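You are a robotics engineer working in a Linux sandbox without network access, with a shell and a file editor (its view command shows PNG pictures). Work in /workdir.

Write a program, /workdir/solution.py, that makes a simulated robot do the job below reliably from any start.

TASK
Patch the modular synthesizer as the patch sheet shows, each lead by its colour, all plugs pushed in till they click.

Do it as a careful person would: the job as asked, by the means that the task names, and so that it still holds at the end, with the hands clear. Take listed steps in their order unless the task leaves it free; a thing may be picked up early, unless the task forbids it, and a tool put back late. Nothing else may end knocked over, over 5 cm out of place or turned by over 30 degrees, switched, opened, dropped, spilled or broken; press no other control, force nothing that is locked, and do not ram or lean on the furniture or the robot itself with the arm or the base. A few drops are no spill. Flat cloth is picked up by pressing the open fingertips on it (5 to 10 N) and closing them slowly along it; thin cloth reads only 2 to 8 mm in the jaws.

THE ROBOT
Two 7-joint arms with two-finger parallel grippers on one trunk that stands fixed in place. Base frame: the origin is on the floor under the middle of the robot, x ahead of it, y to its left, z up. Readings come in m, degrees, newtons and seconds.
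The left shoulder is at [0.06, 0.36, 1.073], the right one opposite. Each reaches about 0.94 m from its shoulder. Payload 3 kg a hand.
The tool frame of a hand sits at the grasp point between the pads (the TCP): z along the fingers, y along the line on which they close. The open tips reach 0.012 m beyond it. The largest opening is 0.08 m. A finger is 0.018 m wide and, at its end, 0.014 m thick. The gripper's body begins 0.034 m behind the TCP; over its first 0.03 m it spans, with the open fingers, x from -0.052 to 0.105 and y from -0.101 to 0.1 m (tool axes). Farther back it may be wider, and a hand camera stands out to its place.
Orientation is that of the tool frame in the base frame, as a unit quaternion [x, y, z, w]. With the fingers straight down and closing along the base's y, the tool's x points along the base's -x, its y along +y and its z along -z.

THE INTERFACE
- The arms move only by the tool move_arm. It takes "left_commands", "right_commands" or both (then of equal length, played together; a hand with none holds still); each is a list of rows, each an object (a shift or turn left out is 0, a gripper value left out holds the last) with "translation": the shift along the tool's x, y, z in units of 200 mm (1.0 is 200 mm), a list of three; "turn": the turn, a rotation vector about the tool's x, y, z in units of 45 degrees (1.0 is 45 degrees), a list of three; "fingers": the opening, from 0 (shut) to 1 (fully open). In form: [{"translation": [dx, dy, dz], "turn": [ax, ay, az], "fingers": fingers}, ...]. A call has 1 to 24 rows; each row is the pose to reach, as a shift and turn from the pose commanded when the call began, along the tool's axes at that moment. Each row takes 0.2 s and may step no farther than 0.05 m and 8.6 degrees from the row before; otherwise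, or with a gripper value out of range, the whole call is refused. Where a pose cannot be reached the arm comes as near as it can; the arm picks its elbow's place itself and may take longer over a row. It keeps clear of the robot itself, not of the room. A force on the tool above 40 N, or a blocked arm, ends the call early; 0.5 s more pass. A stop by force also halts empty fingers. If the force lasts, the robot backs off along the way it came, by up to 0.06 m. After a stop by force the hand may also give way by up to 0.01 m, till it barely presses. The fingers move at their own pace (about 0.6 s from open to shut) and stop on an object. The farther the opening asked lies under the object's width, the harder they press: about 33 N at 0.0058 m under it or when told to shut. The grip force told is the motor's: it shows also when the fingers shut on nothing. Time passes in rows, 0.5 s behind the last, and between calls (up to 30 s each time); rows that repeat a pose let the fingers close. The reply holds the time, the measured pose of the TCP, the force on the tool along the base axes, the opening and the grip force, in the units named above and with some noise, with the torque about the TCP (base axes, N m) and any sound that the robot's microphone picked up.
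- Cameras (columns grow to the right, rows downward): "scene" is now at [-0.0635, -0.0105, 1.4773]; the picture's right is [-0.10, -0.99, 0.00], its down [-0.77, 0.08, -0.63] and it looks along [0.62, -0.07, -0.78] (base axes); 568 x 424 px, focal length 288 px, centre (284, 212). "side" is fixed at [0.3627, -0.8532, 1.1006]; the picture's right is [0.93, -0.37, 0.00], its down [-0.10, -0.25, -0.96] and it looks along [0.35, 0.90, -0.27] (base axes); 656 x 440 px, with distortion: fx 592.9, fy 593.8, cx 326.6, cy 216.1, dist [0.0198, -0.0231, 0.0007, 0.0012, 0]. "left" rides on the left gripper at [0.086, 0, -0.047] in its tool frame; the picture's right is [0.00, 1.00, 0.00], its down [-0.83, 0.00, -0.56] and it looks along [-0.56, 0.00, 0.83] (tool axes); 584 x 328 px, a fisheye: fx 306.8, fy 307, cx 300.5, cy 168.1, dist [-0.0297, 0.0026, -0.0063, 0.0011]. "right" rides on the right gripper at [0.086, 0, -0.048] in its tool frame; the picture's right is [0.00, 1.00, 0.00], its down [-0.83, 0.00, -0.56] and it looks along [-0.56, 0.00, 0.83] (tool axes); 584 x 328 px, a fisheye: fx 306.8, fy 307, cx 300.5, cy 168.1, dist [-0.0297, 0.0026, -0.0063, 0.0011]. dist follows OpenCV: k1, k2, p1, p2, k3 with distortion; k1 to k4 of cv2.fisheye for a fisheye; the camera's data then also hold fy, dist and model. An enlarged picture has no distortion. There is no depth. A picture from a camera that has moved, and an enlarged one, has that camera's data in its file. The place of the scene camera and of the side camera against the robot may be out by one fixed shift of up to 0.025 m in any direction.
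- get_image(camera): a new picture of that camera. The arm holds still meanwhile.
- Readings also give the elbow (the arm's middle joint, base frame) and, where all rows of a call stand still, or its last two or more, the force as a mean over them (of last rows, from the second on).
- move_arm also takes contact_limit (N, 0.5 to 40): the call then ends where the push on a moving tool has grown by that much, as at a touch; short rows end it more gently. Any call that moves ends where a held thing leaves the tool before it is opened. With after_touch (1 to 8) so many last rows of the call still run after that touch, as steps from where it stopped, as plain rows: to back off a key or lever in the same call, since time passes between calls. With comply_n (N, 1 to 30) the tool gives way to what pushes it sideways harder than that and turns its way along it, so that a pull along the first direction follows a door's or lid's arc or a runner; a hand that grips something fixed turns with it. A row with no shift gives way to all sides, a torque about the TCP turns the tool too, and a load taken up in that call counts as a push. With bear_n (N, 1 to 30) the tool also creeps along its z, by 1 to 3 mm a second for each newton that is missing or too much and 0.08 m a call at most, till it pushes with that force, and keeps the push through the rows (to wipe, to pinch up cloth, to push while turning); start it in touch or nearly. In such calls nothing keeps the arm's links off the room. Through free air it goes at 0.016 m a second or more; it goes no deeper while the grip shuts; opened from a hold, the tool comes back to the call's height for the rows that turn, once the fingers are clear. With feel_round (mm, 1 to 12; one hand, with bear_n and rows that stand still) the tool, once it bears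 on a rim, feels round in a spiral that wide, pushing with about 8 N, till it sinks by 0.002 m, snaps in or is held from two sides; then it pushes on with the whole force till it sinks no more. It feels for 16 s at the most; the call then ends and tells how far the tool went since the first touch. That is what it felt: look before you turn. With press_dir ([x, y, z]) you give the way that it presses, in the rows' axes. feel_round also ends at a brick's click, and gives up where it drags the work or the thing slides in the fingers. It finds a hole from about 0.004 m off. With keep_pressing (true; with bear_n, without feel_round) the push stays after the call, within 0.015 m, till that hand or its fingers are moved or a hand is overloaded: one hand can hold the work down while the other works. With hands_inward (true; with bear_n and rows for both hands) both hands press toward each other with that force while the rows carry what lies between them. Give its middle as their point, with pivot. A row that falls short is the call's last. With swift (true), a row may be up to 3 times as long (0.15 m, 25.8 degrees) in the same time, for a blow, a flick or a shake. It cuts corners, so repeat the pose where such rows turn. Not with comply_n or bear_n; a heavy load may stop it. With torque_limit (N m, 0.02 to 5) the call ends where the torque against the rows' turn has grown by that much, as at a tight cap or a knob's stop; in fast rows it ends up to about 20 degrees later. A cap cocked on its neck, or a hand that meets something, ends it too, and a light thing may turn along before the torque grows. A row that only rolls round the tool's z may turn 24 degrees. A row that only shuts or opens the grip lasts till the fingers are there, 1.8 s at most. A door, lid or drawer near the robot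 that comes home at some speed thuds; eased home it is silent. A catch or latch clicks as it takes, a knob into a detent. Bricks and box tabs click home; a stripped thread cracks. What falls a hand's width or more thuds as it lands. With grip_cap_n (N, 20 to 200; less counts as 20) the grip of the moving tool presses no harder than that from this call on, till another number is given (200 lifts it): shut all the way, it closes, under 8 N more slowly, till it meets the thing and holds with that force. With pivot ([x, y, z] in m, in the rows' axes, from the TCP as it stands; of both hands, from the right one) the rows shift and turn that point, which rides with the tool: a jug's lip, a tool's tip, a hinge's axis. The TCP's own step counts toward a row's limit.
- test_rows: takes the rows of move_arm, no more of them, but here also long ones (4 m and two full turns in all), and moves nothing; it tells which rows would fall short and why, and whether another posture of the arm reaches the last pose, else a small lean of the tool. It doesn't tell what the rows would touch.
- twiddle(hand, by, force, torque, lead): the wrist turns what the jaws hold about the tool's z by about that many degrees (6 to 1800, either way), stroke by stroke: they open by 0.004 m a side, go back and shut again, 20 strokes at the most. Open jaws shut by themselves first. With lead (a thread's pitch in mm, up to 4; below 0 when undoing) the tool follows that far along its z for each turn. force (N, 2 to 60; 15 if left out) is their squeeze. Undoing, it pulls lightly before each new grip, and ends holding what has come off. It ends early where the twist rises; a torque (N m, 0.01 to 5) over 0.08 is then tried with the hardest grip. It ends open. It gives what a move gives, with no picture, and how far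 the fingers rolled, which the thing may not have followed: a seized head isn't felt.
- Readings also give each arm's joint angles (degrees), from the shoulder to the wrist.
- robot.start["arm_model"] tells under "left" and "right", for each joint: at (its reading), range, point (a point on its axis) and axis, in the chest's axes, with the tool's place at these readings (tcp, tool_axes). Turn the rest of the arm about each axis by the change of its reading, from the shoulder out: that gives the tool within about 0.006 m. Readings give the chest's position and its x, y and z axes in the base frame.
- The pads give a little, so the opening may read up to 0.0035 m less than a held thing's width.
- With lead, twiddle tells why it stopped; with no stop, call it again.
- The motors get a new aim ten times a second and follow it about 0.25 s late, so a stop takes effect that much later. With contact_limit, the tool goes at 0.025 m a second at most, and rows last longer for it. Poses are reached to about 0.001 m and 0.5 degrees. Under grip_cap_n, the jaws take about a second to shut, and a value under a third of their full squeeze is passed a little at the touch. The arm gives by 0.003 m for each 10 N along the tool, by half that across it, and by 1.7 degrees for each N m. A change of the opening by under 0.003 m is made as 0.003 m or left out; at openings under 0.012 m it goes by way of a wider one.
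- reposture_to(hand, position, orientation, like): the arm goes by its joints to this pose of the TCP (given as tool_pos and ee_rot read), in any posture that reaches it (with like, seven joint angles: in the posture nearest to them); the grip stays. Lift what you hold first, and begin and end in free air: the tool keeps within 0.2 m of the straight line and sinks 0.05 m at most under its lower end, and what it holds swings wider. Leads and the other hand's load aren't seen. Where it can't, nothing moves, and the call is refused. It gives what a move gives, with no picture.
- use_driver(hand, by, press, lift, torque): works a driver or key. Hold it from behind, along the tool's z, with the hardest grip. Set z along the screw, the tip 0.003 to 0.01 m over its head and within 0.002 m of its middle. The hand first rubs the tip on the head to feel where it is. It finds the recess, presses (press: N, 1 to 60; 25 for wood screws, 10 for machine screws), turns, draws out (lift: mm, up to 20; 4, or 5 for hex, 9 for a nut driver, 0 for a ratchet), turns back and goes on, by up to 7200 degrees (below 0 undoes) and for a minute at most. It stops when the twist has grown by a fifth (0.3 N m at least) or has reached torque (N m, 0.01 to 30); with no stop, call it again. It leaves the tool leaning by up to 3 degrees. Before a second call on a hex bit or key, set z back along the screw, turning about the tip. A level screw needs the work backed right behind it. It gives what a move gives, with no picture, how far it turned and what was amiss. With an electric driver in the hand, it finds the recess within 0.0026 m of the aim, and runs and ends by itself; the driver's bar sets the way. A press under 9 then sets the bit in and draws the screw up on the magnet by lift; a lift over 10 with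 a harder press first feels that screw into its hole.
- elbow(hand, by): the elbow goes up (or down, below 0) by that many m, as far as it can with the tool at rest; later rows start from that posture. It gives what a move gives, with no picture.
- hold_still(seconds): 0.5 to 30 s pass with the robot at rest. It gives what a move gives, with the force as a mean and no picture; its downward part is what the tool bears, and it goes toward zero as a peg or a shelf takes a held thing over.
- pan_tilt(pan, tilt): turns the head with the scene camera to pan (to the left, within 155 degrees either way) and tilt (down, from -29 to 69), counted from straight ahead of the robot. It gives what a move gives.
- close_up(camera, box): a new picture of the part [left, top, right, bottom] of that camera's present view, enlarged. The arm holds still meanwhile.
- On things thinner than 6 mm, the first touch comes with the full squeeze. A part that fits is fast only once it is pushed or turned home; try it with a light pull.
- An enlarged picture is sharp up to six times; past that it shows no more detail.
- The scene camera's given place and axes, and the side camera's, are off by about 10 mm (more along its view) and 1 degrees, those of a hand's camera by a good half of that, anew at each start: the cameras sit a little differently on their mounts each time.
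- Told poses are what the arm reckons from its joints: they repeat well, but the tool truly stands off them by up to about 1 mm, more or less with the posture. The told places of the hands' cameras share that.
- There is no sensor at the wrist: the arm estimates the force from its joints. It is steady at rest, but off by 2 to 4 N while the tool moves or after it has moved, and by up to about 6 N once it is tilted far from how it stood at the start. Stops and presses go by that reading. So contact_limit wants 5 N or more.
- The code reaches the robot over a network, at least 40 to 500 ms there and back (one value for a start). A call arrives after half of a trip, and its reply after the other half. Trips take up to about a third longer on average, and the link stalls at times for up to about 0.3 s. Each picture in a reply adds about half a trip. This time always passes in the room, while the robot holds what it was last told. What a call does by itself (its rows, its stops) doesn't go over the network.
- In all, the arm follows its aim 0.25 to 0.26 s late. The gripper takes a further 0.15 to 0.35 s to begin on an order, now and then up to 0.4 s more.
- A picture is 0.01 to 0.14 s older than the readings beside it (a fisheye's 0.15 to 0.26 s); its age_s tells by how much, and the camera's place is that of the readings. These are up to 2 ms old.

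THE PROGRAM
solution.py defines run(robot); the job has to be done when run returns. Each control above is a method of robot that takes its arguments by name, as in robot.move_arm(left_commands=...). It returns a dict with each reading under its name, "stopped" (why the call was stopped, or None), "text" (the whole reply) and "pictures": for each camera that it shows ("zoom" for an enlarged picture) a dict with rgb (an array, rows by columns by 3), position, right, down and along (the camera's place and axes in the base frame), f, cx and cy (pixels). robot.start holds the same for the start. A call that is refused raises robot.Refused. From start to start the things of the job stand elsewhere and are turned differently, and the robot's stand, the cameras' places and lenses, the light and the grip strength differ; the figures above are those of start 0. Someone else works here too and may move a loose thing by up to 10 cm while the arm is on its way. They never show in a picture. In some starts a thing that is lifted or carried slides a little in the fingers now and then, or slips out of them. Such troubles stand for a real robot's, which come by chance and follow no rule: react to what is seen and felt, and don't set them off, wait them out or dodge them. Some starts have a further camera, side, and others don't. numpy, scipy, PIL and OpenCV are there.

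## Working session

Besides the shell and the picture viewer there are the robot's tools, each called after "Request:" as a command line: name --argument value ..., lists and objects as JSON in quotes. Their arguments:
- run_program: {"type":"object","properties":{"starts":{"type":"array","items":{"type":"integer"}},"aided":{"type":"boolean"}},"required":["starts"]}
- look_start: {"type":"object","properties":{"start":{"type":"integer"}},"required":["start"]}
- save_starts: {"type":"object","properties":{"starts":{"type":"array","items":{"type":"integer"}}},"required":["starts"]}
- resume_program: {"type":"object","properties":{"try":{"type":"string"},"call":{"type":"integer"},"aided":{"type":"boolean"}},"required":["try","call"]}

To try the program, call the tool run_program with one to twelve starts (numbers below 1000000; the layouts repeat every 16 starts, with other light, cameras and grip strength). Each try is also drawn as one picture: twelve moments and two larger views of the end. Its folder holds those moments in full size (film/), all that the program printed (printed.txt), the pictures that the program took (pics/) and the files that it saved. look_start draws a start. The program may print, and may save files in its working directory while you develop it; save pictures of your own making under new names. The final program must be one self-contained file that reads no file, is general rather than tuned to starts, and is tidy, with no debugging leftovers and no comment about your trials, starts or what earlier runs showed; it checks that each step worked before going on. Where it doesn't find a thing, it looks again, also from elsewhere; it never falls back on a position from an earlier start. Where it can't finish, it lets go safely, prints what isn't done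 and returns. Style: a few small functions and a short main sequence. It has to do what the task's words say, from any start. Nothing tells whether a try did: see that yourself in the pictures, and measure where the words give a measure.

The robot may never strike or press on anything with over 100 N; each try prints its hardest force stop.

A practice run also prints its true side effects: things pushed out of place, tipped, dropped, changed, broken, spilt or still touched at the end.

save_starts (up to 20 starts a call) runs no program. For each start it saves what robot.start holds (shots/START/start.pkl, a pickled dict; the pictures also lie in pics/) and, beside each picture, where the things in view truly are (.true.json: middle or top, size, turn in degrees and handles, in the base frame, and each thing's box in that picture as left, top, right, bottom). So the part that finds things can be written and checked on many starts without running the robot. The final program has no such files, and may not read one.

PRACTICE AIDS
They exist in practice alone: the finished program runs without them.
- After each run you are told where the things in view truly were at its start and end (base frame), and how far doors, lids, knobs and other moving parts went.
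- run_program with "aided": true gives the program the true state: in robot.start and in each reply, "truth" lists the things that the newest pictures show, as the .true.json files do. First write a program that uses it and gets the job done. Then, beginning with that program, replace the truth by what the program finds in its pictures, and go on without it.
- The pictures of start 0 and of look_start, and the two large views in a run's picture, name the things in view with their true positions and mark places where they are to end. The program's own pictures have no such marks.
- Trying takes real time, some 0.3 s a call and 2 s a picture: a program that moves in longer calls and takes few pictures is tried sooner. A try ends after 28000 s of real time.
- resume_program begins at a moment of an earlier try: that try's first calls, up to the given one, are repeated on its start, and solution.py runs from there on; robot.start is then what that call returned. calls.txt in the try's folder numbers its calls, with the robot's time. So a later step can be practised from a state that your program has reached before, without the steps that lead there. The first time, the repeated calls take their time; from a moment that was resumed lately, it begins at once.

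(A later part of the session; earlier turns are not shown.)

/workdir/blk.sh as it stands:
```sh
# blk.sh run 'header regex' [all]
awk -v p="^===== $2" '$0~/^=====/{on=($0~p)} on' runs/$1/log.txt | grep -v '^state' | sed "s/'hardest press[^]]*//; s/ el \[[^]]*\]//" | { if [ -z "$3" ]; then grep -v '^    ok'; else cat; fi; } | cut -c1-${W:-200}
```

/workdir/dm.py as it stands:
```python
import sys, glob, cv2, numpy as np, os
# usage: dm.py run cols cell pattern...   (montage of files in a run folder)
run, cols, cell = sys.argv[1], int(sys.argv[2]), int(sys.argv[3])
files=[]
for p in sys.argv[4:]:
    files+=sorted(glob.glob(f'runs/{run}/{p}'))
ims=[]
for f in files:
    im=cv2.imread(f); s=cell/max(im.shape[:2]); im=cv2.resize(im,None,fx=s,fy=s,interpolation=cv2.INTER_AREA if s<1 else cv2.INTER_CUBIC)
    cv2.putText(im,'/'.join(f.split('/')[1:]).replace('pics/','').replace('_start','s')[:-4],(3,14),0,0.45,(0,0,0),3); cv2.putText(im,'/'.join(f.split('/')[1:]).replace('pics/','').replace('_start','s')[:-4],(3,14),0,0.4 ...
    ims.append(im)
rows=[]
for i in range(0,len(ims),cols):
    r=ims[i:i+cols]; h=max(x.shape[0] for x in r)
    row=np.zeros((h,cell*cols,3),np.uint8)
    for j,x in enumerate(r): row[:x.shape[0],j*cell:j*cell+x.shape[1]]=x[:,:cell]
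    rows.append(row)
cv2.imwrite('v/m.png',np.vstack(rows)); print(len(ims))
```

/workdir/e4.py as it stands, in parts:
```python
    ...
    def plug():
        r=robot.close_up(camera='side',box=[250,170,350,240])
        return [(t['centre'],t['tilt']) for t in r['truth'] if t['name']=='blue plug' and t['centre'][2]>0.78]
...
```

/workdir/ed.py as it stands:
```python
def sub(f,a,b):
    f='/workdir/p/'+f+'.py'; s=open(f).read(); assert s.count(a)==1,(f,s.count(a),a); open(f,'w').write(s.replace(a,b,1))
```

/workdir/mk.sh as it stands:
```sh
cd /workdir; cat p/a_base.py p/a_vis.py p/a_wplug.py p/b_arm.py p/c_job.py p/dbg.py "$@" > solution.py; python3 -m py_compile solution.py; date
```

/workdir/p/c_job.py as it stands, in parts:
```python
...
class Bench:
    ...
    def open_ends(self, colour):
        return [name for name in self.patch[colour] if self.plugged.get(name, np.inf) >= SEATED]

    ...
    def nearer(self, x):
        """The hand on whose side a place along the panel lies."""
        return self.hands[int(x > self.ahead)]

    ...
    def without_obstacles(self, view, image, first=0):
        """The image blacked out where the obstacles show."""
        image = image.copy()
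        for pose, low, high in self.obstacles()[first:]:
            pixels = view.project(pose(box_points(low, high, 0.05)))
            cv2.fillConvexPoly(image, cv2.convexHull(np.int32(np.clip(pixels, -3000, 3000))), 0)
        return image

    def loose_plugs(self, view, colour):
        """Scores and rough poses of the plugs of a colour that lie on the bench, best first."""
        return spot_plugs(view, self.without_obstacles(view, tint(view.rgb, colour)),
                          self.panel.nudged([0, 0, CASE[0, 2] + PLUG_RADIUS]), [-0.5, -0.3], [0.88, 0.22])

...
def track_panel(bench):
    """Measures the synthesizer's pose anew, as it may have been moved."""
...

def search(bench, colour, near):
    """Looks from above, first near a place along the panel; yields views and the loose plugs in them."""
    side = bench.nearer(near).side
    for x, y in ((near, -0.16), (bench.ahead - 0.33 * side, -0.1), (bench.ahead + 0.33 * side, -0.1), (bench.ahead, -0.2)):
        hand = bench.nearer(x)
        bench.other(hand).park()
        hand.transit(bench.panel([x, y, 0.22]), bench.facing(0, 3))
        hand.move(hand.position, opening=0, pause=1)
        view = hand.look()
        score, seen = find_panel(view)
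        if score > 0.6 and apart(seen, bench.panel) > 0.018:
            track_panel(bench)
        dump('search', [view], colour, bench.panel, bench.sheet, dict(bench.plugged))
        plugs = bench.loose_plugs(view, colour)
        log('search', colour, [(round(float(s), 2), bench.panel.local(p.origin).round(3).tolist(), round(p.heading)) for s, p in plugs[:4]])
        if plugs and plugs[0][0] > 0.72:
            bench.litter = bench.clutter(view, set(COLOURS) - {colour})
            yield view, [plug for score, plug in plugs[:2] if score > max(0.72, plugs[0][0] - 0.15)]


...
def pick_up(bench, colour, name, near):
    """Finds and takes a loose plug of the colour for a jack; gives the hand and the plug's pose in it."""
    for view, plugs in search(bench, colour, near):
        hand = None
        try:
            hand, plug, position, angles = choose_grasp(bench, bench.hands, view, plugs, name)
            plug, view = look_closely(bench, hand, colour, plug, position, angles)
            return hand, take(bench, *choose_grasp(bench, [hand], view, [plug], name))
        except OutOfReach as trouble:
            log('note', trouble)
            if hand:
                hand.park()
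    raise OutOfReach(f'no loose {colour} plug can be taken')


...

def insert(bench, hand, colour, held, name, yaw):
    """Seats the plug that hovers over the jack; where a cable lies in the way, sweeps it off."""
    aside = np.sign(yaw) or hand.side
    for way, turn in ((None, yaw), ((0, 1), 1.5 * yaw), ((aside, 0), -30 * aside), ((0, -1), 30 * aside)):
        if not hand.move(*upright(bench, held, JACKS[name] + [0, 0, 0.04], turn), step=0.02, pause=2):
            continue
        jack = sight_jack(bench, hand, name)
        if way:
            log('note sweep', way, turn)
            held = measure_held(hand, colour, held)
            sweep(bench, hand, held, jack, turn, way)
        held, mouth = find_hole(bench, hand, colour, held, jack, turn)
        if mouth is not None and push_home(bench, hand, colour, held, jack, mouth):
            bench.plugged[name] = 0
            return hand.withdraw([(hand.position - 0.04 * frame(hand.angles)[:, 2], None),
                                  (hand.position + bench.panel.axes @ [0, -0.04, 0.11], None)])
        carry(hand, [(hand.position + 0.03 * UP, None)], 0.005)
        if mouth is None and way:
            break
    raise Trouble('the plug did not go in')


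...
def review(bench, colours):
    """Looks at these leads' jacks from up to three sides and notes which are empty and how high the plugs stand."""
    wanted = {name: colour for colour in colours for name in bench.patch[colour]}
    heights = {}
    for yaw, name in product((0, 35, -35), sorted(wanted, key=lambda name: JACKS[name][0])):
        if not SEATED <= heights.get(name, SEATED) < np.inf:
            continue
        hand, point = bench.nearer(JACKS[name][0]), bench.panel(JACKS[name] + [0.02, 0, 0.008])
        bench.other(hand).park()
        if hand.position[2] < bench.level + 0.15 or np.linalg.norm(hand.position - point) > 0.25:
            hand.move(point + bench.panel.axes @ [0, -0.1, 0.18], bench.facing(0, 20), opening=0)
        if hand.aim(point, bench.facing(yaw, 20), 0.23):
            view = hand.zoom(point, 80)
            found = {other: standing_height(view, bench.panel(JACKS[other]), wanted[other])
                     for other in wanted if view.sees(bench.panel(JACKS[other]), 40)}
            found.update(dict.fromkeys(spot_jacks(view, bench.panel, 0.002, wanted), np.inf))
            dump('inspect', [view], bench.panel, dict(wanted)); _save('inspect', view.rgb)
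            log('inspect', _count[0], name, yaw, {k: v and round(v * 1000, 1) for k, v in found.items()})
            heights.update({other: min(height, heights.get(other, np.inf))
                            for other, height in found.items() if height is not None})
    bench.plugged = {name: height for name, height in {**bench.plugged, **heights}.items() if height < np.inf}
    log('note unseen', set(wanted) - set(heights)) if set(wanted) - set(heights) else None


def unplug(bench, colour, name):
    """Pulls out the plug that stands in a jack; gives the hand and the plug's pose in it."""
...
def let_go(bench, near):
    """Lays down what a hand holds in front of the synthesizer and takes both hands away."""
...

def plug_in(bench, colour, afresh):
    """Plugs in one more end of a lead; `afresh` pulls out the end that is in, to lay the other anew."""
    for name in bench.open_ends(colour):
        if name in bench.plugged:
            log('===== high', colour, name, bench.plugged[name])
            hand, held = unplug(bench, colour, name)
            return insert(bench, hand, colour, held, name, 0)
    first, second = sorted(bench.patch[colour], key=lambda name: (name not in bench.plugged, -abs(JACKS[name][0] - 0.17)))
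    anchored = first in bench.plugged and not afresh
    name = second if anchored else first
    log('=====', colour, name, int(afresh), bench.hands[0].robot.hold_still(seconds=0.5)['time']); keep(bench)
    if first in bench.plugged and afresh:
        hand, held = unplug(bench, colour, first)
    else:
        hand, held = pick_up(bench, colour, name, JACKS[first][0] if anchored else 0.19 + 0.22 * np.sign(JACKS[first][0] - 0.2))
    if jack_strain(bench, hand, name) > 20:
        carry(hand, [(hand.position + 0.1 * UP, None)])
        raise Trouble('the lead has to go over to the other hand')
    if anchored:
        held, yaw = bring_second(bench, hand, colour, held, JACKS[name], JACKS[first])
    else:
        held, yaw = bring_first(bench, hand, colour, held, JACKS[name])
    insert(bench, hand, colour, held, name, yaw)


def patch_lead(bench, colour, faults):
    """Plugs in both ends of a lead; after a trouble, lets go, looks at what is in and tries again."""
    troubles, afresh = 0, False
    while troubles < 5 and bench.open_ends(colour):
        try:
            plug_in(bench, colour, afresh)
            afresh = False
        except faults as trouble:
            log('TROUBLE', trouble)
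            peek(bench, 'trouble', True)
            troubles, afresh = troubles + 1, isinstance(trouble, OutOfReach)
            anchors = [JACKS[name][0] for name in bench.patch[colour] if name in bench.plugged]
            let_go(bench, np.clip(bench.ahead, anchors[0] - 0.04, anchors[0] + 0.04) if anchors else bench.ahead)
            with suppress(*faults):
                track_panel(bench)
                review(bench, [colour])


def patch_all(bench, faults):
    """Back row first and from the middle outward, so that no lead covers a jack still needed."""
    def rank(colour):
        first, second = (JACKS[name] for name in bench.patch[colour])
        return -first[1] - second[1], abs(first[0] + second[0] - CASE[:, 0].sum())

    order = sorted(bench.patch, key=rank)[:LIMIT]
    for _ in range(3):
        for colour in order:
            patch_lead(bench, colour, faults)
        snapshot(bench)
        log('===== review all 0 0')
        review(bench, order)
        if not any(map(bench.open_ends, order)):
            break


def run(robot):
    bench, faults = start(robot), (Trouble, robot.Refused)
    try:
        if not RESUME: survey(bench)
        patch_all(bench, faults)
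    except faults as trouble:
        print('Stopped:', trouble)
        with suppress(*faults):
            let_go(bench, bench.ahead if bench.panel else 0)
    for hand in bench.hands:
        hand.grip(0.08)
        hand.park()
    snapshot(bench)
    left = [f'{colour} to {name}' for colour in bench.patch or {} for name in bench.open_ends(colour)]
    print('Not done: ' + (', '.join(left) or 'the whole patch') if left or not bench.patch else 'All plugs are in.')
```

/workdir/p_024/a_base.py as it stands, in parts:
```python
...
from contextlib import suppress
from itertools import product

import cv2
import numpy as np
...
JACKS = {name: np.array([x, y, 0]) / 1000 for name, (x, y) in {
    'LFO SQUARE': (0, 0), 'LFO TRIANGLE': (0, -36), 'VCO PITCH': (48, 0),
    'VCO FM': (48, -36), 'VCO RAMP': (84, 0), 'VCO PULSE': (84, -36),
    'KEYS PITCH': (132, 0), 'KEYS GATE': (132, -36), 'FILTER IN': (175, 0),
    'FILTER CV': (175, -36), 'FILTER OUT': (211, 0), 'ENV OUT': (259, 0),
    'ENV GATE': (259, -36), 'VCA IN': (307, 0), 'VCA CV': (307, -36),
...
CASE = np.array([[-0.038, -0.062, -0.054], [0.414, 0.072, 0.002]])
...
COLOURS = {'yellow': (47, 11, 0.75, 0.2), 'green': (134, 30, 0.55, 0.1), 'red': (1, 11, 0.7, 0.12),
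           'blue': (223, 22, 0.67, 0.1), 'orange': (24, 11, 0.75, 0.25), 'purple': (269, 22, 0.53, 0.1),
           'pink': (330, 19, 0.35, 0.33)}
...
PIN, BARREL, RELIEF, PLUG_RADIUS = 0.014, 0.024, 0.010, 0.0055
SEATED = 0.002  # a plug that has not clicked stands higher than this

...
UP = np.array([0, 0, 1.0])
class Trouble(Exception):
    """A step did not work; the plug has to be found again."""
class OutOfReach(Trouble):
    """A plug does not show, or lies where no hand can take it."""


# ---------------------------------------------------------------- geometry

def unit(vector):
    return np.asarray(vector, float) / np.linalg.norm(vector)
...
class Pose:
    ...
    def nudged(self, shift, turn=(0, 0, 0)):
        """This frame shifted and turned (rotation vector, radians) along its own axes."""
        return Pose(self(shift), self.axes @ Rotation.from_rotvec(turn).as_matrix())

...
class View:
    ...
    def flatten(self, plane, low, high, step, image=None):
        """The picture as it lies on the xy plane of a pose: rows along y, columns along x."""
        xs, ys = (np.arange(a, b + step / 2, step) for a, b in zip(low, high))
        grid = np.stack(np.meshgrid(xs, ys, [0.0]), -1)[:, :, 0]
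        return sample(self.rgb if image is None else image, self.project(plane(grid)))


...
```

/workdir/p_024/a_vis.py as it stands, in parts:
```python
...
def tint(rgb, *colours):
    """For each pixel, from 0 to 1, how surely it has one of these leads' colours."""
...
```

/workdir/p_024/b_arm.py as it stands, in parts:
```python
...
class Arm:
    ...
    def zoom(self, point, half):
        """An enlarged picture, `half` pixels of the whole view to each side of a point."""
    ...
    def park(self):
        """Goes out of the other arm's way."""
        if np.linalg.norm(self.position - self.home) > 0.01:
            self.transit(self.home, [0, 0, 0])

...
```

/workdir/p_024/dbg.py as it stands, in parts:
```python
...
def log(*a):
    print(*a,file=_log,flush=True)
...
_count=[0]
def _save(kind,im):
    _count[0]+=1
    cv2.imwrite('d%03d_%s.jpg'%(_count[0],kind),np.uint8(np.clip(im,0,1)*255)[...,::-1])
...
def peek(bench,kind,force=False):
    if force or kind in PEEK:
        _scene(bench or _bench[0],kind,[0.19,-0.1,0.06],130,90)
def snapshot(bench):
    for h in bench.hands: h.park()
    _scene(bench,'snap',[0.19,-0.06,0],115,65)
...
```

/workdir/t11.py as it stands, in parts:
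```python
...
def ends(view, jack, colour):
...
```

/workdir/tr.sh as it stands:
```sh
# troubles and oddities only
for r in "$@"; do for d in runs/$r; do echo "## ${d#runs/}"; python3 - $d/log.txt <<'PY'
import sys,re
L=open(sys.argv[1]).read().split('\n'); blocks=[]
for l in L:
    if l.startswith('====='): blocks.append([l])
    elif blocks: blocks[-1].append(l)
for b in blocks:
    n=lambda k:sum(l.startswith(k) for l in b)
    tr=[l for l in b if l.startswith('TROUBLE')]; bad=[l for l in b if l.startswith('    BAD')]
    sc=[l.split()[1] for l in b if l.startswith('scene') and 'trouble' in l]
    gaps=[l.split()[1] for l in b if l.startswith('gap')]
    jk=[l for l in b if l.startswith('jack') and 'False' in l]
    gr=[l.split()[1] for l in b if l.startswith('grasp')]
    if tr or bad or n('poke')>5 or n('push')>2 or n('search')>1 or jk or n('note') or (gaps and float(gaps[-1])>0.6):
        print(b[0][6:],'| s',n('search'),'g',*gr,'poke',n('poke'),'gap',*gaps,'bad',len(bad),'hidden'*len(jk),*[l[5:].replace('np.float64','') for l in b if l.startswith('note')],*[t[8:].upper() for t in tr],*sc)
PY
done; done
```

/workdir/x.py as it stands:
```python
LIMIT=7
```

View /workdir/v/m.png

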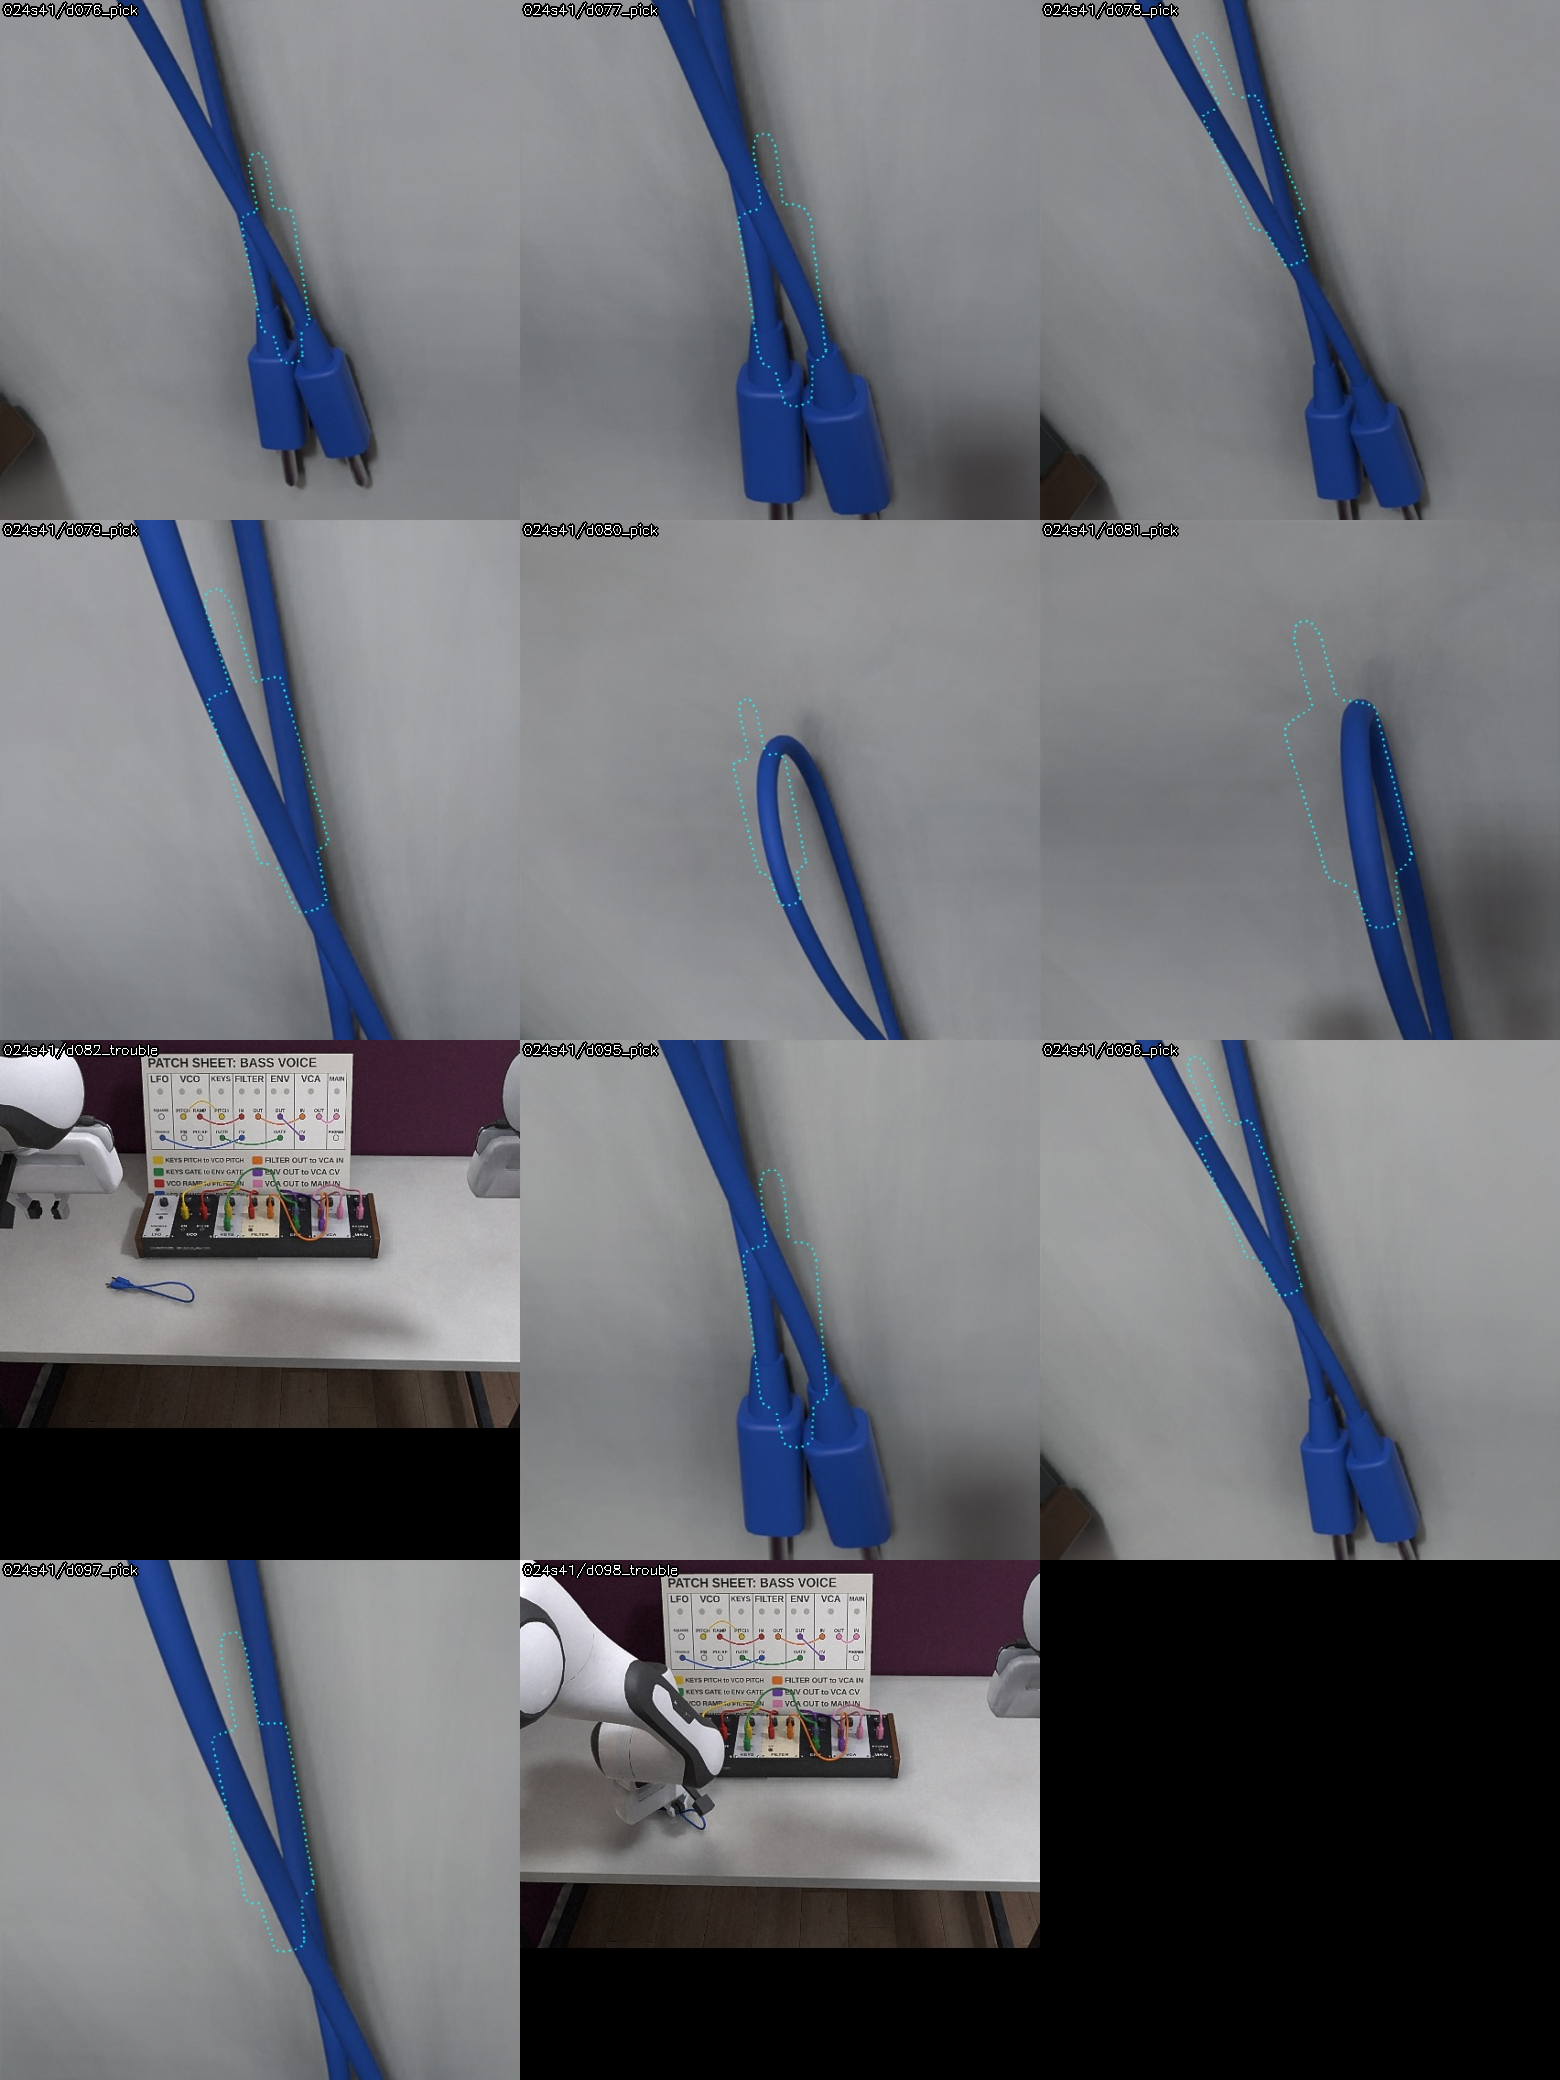

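```bash
cd /workdir; python3 - <<'E'
from ed import sub
sub('a_base',"from itertools import product\n","from itertools import product\nfrom statistics import median_low\n")
sub('a_base',"SEATED = 0.002 ","SEATED = 0.0019 ")
sub('a_base','''    """A plug does not show, or lies where no hand can take it."""
''','''    """A plug does not show, or lies where no hand can take it."""


class Crossed(Trouble):
    """Another lead lies across a jack; the arguments are its colour and the jack."""
''')
sub('c_job','''def search(bench, colour, near):
    """Looks from above, first near a place along the panel; yields views and the loose plugs in them."""
    side = bench.nearer(near).side
    for x, y in ((near, -0.16), (bench.ahead - 0.33 * side, -0.1), (bench.ahead + 0.33 * side, -0.1), (bench.ahead, -0.2)):
''','''def search(bench, colour, near, spurned):
    """Looks from above, first near a place along the panel; yields views and the loose plugs in them."""
    side = bench.nearer(near).side
    for x, y in ((near, -0.16), (bench.ahead - 0.33 * side, -0.1), (bench.ahead + 0.33 * side, -0.1),
                 (bench.ahead, -0.2), (near, -0.19)):
''')
sub('c_job','''        plugs = bench.loose_plugs(view, colour)
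''','''        plugs = [(score, plug) for score, plug in bench.loose_plugs(view, colour)
                 if all(np.linalg.norm(plug.origin - place) > 0.02 for place in spurned)]
''')
sub('c_job','''    for view, plugs in search(bench, colour, near):
        hand = None
''','''    spurned = []
    for view, plugs in search(bench, colour, near, spurned):
        hand = None
''')
sub('c_job','''            if hand:
                hand.park()
''','''            if hand:
                spurned.append(plug.origin)
                hand.park()
''')
sub('c_job','''def insert(bench, hand, colour, held, name, yaw):''','''def lead_across(bench, hand, name):
    """The colour of the cable that covers most of a jack, or None."""
    view, place = hand.zoom(bench.panel(JACKS[name]), 60), JACKS[name][:2]
    shares = {colour: view.flatten(bench.panel.nudged(0.003 * UP), place - 0.009, place + 0.009, 0.0005,
                                   bench.without_obstacles(view, tint(view.rgb, colour), 3)).mean() for colour in COLOURS}
    _save('across', view.rgb); log('note across', _count[0], {k: round(float(v), 2) for k, v in shares.items() if v > 0.01})
    return max(shares, key=shares.get) if max(shares.values()) > 0.08 else None


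def insert(bench, hand, colour, held, name, yaw):''')
sub('c_job','''            break
    raise Trouble('the plug did not go in')''','''            break
    other = lead_across(bench, hand, name)
    raise Trouble('the plug did not go in') if other in (None, colour) else Crossed(other, name)''')
sub('c_job','''    heights = {}
    for yaw, name in product((0, 35, -35), sorted(wanted, key=lambda name: JACKS[name][0])):
        if not SEATED <= heights.get(name, SEATED) < np.inf:
            continue
''','''    heights = {}
    for yaw, name in product((0, 35, -35), sorted(wanted, key=lambda name: JACKS[name][0])):
        if name in heights and not SEATED / 2 < median_low(heights[name]) < np.inf:
            continue
''')
sub('c_job','''            heights.update({other: min(height, heights.get(other, np.inf))
                            for other, height in found.items() if height is not None})
    bench.plugged = {name: height for name, height in {**bench.plugged, **heights}.items() if height < np.inf}
''','''            heights.update({other: [height, *heights.get(other, [])] for other, height in found.items() if height is not None})
    bench.plugged.update({name: median_low(seen) for name, seen in heights.items()})
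    bench.plugged = {name: height for name, height in bench.plugged.items() if height < np.inf}
''')
sub('c_job','''def plug_in(bench, colour, afresh):''','''def make_way(bench, colour, name):
    """Lays down one end of a lead that crosses a jack, to be plugged in again afterwards."""
    near, far = sorted(bench.patch[colour], key=lambda end: np.linalg.norm(JACKS[end] - JACKS[name]))
    if not bench.open_ends(colour):
        log('===== make way', colour, near, 0, 0)
        unplug(bench, colour, near)
        let_go(bench, JACKS[far][0] + 0.03 * np.sign(JACKS[far][0] - JACKS[name][0]))
        peek(bench, 'way', True)


def plug_in(bench, colour, afresh):''')
s=open('p/c_job.py').read()
a=s.index('def patch_lead'); b=s.index('def run(robot)')
s=s[:a]+'''def patch_lead(bench, colour, faults):
    """Plugs in both ends of a lead; after a trouble, lets go, looks at what is in and tries again."""
    last = None
    for _ in range(7):
        try:
            if isinstance(last, Crossed):
                make_way(bench, *last.args)
            plug_in(bench, colour, isinstance(last, OutOfReach))
            last = None
            if not bench.open_ends(colour):
                review(bench, [colour])
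        except faults as trouble:
            log('TROUBLE', trouble)
            peek(bench, 'trouble', True)
            last, anchors = trouble, [JACKS[name][0] for name in bench.patch[colour] if name in bench.plugged]
            let_go(bench, np.clip(bench.ahead, anchors[0] - 0.04, anchors[0] + 0.04) if anchors else bench.ahead)
            with suppress(*faults):
                track_panel(bench)
                review(bench, [colour])
        if not bench.open_ends(colour):
            return


def patch_all(bench, faults):
    """Back row first and from the middle outward, so that no lead covers a jack still needed."""
    def rank(colour):
        first, second = (JACKS[name] for name in bench.patch[colour])
        return turns[colour] // 2, -first[1] - second[1], abs(first[0] + second[0] - CASE[:, 0].sum())

    turns = dict.fromkeys(bench.patch, 0)
    while (waiting := list(filter(bench.open_ends, bench.patch))) and sum(turns.values()) < 2 * len(turns):
        colour = min(waiting, key=rank)
        turns[colour] += 1
        patch_lead(bench, colour, faults)
        if not any(map(bench.open_ends, bench.patch)):
            snapshot(bench)
            log('===== review all 0 0')
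            review(bench, bench.patch)


'''+s[b:]
open('p/c_job.py','w').write(s)
E
cat rs.py; grep -n "=====" runs/024_start40/log.txt | sed -n 9,12p; python3 rs.py 024_start40 'purple ENV OUT' 1; sh mk.sh x.py r.py
```

```text
import sys,re
# rs.py RUN 'pink MAIN IN' [nth] : writes r.py with the state at that attempt; prints the call number
L=open(f'runs/{sys.argv[1]}/log.txt').read().split('\n')
i=[k for k,l in enumerate(L) if l.startswith('===== '+sys.argv[2])][int(sys.argv[3]) if len(sys.argv)>3 else 0]
t=float(L[i].split()[-1]); open('r.py','w').write('RESUME='+L[i+1][6:]+'\n')
print(L[i], 'call', [l for l in open(f'runs/{sys.argv[1]}/calls.txt') if 'hold_still' in l and abs(float(l.split()[1])-t)<0.3])
439:===== purple VCA CV 0 734.6
485:===== purple ENV OUT 0 818.4
686:===== purple ENV OUT 0 1098.5
896:===== purple ENV OUT 0 1387.7
===== purple ENV OUT 0 1098.5 call ['656 1098.5 s hold_still\n']
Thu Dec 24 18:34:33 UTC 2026
```

Request:
resume_program --try "024_start40" --call 656

```text
start 40: the program ran to its end; ended at 2137 s after 625 calls; force stops 0; side effects: none; picture: runs/025_start40/film.png
truly, at the start (base frame, m): yellow patch lead middle [0.706, 0.427, 0.744]; yellow plug middle [0.705, 0.332, 0.746], turned 56.0 degrees; yellow plug middle [0.662, 0.341, 0.745], turned -32.0 degrees; green patch lead middle [0.661, -0.267, 0.743]; green plug middle [0.674, -0.172, 0.745], turned 19.0 degrees; green plug middle [0.715, -0.188, 0.745], turned 118.0 degrees; red patch lead middle [0.777, 0.518, 0.743]; red plug middle [0.807, 0.427, 0.745], turned -136.0 degrees; red plug middle [0.763, 0.423, 0.745], turned -135.0 degrees; blue patch lead middle [0.715, 0.347, 0.743]; blue plug middle [0.702, 0.251, 0.745], turned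 -57.0 degrees; blue plug middle [0.662, 0.27, 0.745], turned -60.0 degrees; orange patch lead middle [0.546, -0.239, 0.743]; orange plug middle [0.557, -0.143, 0.745], turned 120.0 degrees; orange plug middle [0.598, -0.158, 0.745], turned 20.0 degrees; purple patch lead middle [0.613, 0.071, 0.743]
truly, at the end (base frame, m): yellow patch lead middle [0.823, 0.216, 0.863]; yellow plug middle [0.798, 0.153, 0.804], turned 169.0 degrees; yellow plug middle [0.799, 0.237, 0.804], turned 26.0 degrees; green patch lead middle [0.745, 0.066, 0.815]; green plug middle [0.761, 0.027, 0.804], turned -25.0 degrees; green plug middle [0.762, 0.154, 0.804], turned 178.0 degrees; red patch lead middle [0.843, 0.145, 0.818]; red plug middle [0.798, 0.11, 0.804], turned 24.0 degrees; red plug middle [0.799, 0.201, 0.804], turned -17.0 degrees; blue patch lead middle [0.801, 0.203, 0.845]; blue plug middle [0.762, 0.111, 0.804], turned 83.0 degrees; blue plug middle [0.763, 0.286, 0.804], turned -24.0 degrees; orange patch lead middle [0.766, 0.032, 0.82]; orange plug middle [0.798, 0.074, 0.804], turned -25.0 degrees; orange plug middle [0.797, -0.022, 0.804], turned -177.0 degrees; purple patch lead middle [0.803, -0.035, 0.834]
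All plugs are in.
```

```bash
cd /workdir; sh tr.sh '025_*' | cut -c1-330; grep -E "^(=====|scene|inspect)" runs/025_start40/log.txt | sed 's/np.float64//g' | cut -c1-150 | head -30; python3 dm.py 025_start40 3 530 '*across*' '*trouble*' '*way*' '*snap*'
```

```text
## 025_start40
purple ENV OUT 0 1101.4 | s 1 g 10.3 10.2 poke 10 gap 2.0 1.9 1.9 2.0 2.2 2.0 2.5 2.8 3.0 2.5 2.4 2.9 bad 0  sweep (0, 1) 0.0 sweep (1, 0) -30 sweep (0, -1) 30 across 29 {'orange': 0.27} tracked 0.0004 [5, 3] 0.24 ('ORANGE', 'ENV OUT') 30
make way orange VCA IN 0 0 | s 0 g poke 0 gap bad 1 
orange VCA IN 0 1508.9 | s 5 g poke 0 gap bad 0  tracked 0.0004 [5, 2] 0.09 NO LOOSE ORANGE PLUG CAN BE TAKEN 41
orange VCA IN 0 1659.0 | s 1 g 6.6 6.9 poke 2 gap -0.3 bad 0 hidden
===== purple ENV OUT 0 1101.4
scene 10 swept
scene 16 swept
scene 23 swept
scene 30 trouble
inspect 31 ENV OUT 0 {'ENV OUT': inf, 'VCA CV': (-0.8)}
===== make way orange VCA IN 0 0
scene 33 way
===== purple ENV OUT 0 1427.3
inspect 40 ENV OUT 0 {'ENV OUT': (-0.2), 'VCA CV': (0.0)}
===== orange VCA IN 0 1508.9
scene 41 trouble
inspect 42 FILTER OUT 0 {'FILTER OUT': (-0.6)}
inspect 43 VCA IN 0 {'VCA IN': None}
inspect 44 VCA IN 35 {'VCA IN': inf}
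===== orange FILTER OUT 1 1581.9
===== orange VCA IN 0 1659.0
inspect 56 FILTER OUT 0 {'FILTER OUT': (-1.0)}
inspect 57 VCA IN 0 {'VCA IN': None}
inspect 58 VCA IN 35 {'VCA IN': (-0.4)}
===== green ENV GATE 0 1754.9
===== green KEYS GATE 0 1834.6
inspect 72 KEYS GATE 0 {'KEYS GATE': (-0.6)}
inspect 73 ENV GATE 0 {'ENV GATE': (-1.0)}
===== blue LFO TRIANGLE 0 1928.8
===== blue FILTER CV 0 2006.5
inspect 86 LFO TRIANGLE 0 {'LFO TRIANGLE': (0.0)}
inspect 87 FILTER CV 0 {'FILTER CV': None}
inspect 88 FILTER CV 35 {'FILTER CV': (-0.6)}
scene 89 snap
6
```

View /workdir/v/m.png

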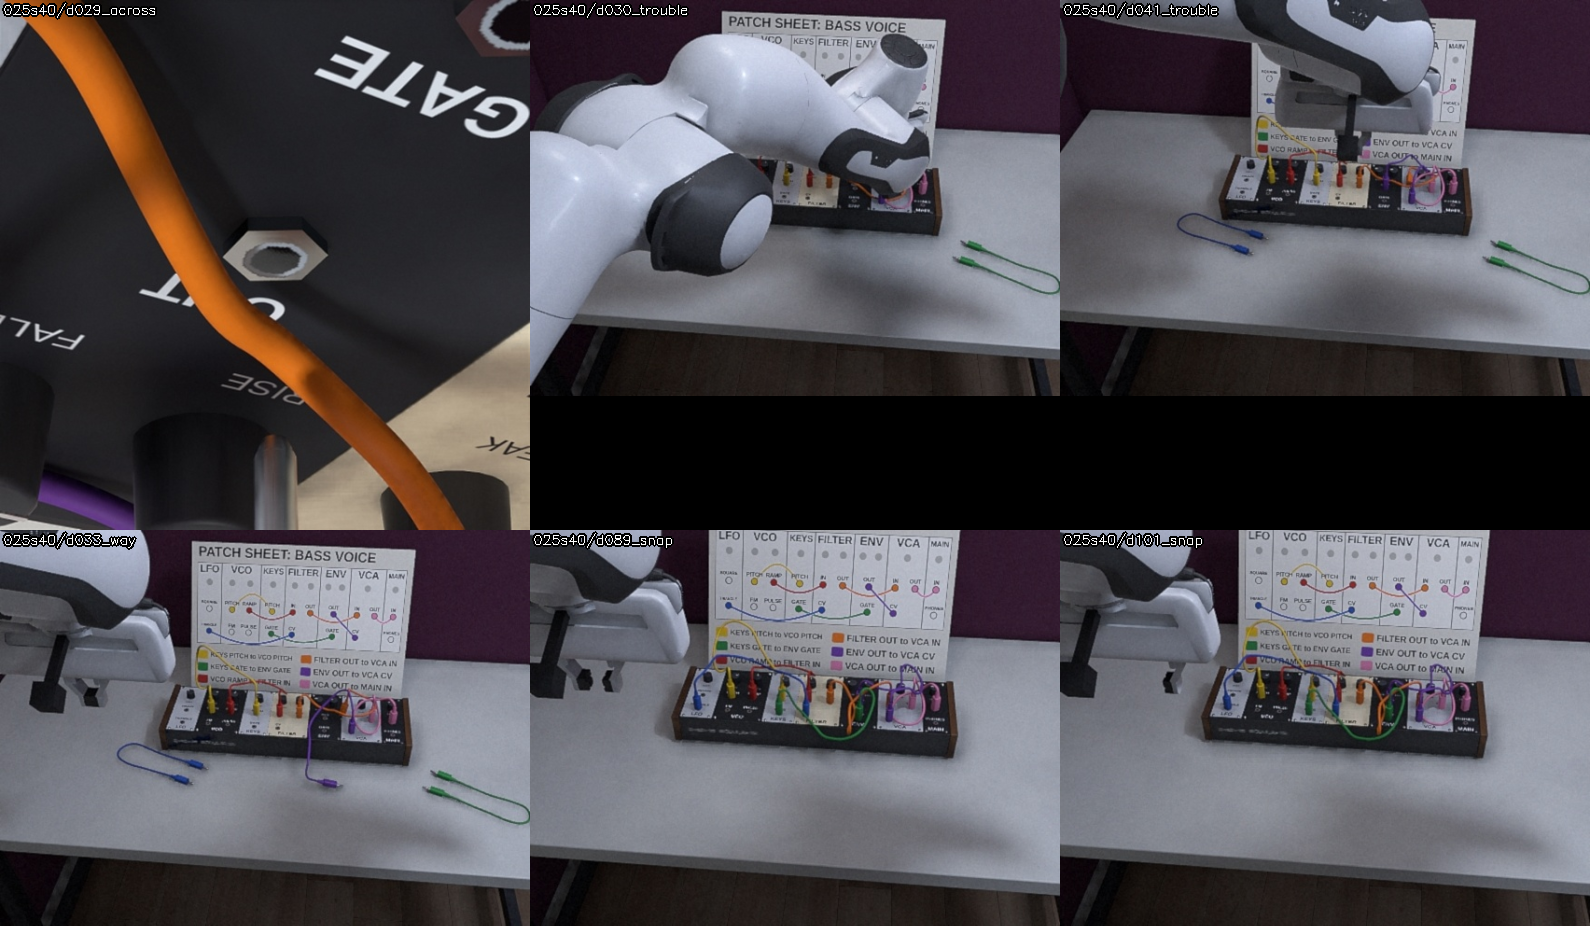

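```bash
cd /workdir; sh blk.sh 025_start40 'make way' | cut -c1-300; grep -n "heard: pop\|BAD" runs/025_start40/log.txt | cut -c1-250; python3 dm.py 025_start40 3 530 'd032*' 'd031*' 'd040*' 'd042*' 'd043*' 'd044*'
```

```text
===== make way orange VCA IN 0 0
show 32 held 0.311 [13.4 -1.2 22.7] 25.0 [19.3 -1.4 35.4] 0.012 [0. 0.]
    BAD right t=1401.2 at [0.7969, -0.0211, 0.8764] F [0.3, 1.3, -0.3] w 0.0031 q [21, 52, 6, 76, -28, 33, 45] ["stopped in row 3 (right hand): the force on the tool changed by as much as was asked; t
scene 33 way
212:    ok  right t=1398.3 at [0.7991, -0.0223, 0.8508] F [2.5, 0.3, -3.4] w 0.012 q [21, 55, 5, 74, -28, 31, 45] el [0.34, -0.24, 1.19] ['heard: pop'] [-0.0, 25.0, 0.0]
214:    BAD right t=1401.2 at [0.7969, -0.0211, 0.8764] F [0.3, 1.3, -0.3] w 0.0031 q [21, 52, 6, 76, -28, 33, 45] el [0.34, -0.24, 1.2] ["stopped in row 3 (right hand): the force on the tool changed by as much as was asked; the commanded pose now li
306:    ok  left t=1598.6 at [0.7984, 0.0742, 0.8501] F [-0.9, 2.1, 1.7] w 0.0105 q [18, 50, 4, 82, -26, 26, 42] el [0.34, 0.26, 1.21] ['heard: pop'] [-0.0, 25.0, 0.0]
6
```

View /workdir/v/m.png

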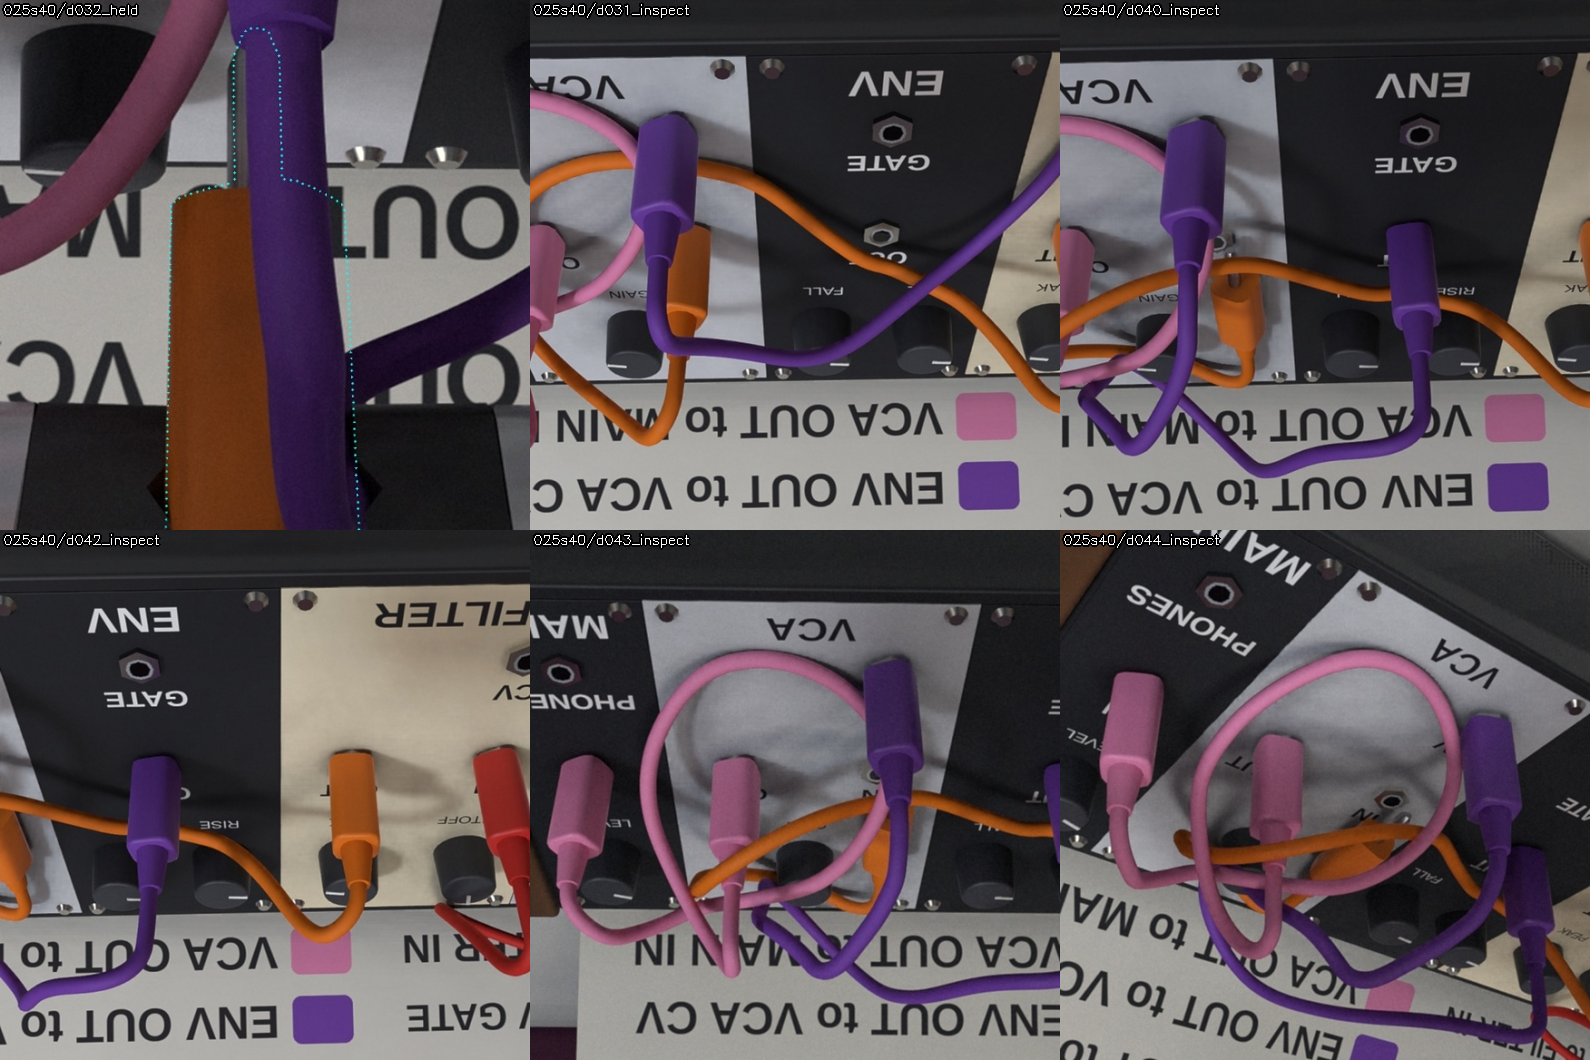

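```bash
cd /workdir; python3 - <<'E'
from ed import sub
sub('c_job','''    """Lays down one end of a lead that crosses a jack, to be plugged in again afterwards."""
    near, far = sorted(bench.patch[colour], key=lambda end: np.linalg.norm(JACKS[end] - JACKS[name]))
    if not bench.open_ends(colour):
        log('===== make way', colour, near, 0, 0)
        unplug(bench, colour, near)
        let_go(bench, JACKS[far][0] + 0.03 * np.sign(JACKS[far][0] - JACKS[name][0]))''','''    """Lays down the inner end of a lead that crosses a jack, to be plugged in again afterwards."""
    outer, inner = bench.ends(colour)
    if not bench.open_ends(colour):
        log('===== make way', colour, inner, 0, 0)
        unplug(bench, colour, inner)
        let_go(bench, JACKS[outer][0] + 0.03 * np.sign(JACKS[outer][0] - JACKS[name][0]))''')
sub('c_job','''    first, second = sorted(bench.patch[colour], key=lambda name: (name not in bench.plugged, -abs(JACKS[name][0] - 0.17)))
''','''    first, second = bench.ends(colour)
''')
sub('c_job','''    def open_ends(self, colour):''','''    def ends(self, colour):
        """A lead's jacks in the order of plugging: one that is in, else the outer one, first."""
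        return sorted(self.patch[colour], key=lambda name: (name not in self.plugged, -abs(JACKS[name][0] - 0.17)))

    def open_ends(self, colour):''')
E
python3 rs.py 024_start36 'green KEYS GATE' 0; sh mk.sh x.py r.py
```

```text
===== green KEYS GATE 0 952.1 call ['542 952.1 s hold_still\n']
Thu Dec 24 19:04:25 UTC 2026
```

Request:
resume_program --try "024_start36" --call 542

```text
start 36: the program ran to its end; ended at 1668 s after 440 calls; force stops 0; side effects: none; picture: runs/026_start36/film.png
truly, at the start (base frame, m): yellow patch lead middle [0.714, 0.35, 0.743]; yellow plug middle [0.719, 0.254, 0.745], turned -51.0 degrees; yellow plug middle [0.676, 0.262, 0.745], turned -151.0 degrees; green patch lead middle [0.569, -0.333, 0.744]; green plug middle [0.6, -0.242, 0.745], turned 4.0 degrees; green plug middle [0.637, -0.266, 0.745], turned 3.0 degrees; red patch lead middle [0.823, 0.315, 0.743]; red plug middle [0.849, 0.223, 0.745], turned -137.0 degrees; red plug middle [0.805, 0.221, 0.745], turned -137.0 degrees; blue patch lead middle [0.566, 0.244, 0.743]; blue plug middle [0.584, 0.15, 0.745], turned -142.0 degrees; blue plug middle [0.54, 0.152, 0.745], turned -43.0 degrees; orange patch lead middle [0.595, -0.437, 0.743]; orange plug middle [0.584, -0.342, 0.745], turned 113.0 degrees; orange plug middle [0.628, -0.347, 0.745], turned 33.0 degrees; purple patch lead middle [0.638, -0.178, 0.743]
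truly, at the end (base frame, m): yellow patch lead middle [0.835, 0.021, 0.826]; yellow plug middle [0.787, 0.064, 0.804], turned -22.0 degrees; yellow plug middle [0.785, -0.021, 0.804], turned 172.0 degrees; green patch lead middle [0.783, -0.062, 0.832]; green plug middle [0.746, -0.147, 0.804], turned 25.0 degrees; green plug middle [0.749, -0.02, 0.804], turned 109.0 degrees; red patch lead middle [0.765, -0.003, 0.815]; red plug middle [0.784, -0.063, 0.804], turned -125.0 degrees; red plug middle [0.787, 0.028, 0.804], turned 24.0 degrees; blue patch lead middle [0.788, 0.024, 0.856]; blue plug middle [0.753, 0.112, 0.804], turned -26.0 degrees; blue plug middle [0.749, -0.063, 0.804], turned 178.0 degrees; orange patch lead middle [0.821, -0.137, 0.818]; orange plug middle [0.783, -0.1, 0.804], turned 179.0 degrees; orange plug middle [0.781, -0.195, 0.804], turned 15.0 degrees; purple patch lead middle [0.81, -0.162, 0.818]
All plugs are in.
```

```bash
cd /workdir; sh tr.sh '026_*' | cut -c1-330; grep -E "^(=====)" runs/026_start36/log.txt | cut -c1-150 | head -30; python3 dm.py 026_start36 3 530 '*across*' '*trouble*' '*way*' '*snap*'; python3 rs.py 024_start41 'blue LFO TRIANGLE' 0; sh mk.sh x.py r.py
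```

```text
## 026_start36
green KEYS GATE 0 955.1 | s 1 g 3.2 2.6 poke 8 gap 2.1 3.2 2.2 2.6 1.7 1.8 1.7 2.6 2.8 2.9 2.2 2.2 bad 0 hiddenhiddenhidden sweep (0, 1) 0.0 sweep (-1, 0) 30 sweep (0, -1) -30 across 27 {'red': 0.25} tracked 0.0003 [5, 0] 0.13 ('RED', 'KEYS GATE') 28
green KEYS GATE 0 1274.3 | s 1 g 8.3 8.5 poke 2 gap -0.6 bad 1 
review all 0 0 | s 0 g poke 0 gap bad 0  unseen {'FILTER OUT'}
===== green KEYS GATE 0 955.1
===== make way red FILTER IN 0 0
===== green KEYS GATE 0 1274.3
===== red FILTER IN 0 1355.7
===== blue LFO TRIANGLE 0 1454.7
===== blue FILTER CV 0 1531.1
===== review all 0 0
5
===== blue LFO TRIANGLE 0 969.9 call ['593 969.9 s hold_still\n']
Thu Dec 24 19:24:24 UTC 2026
```

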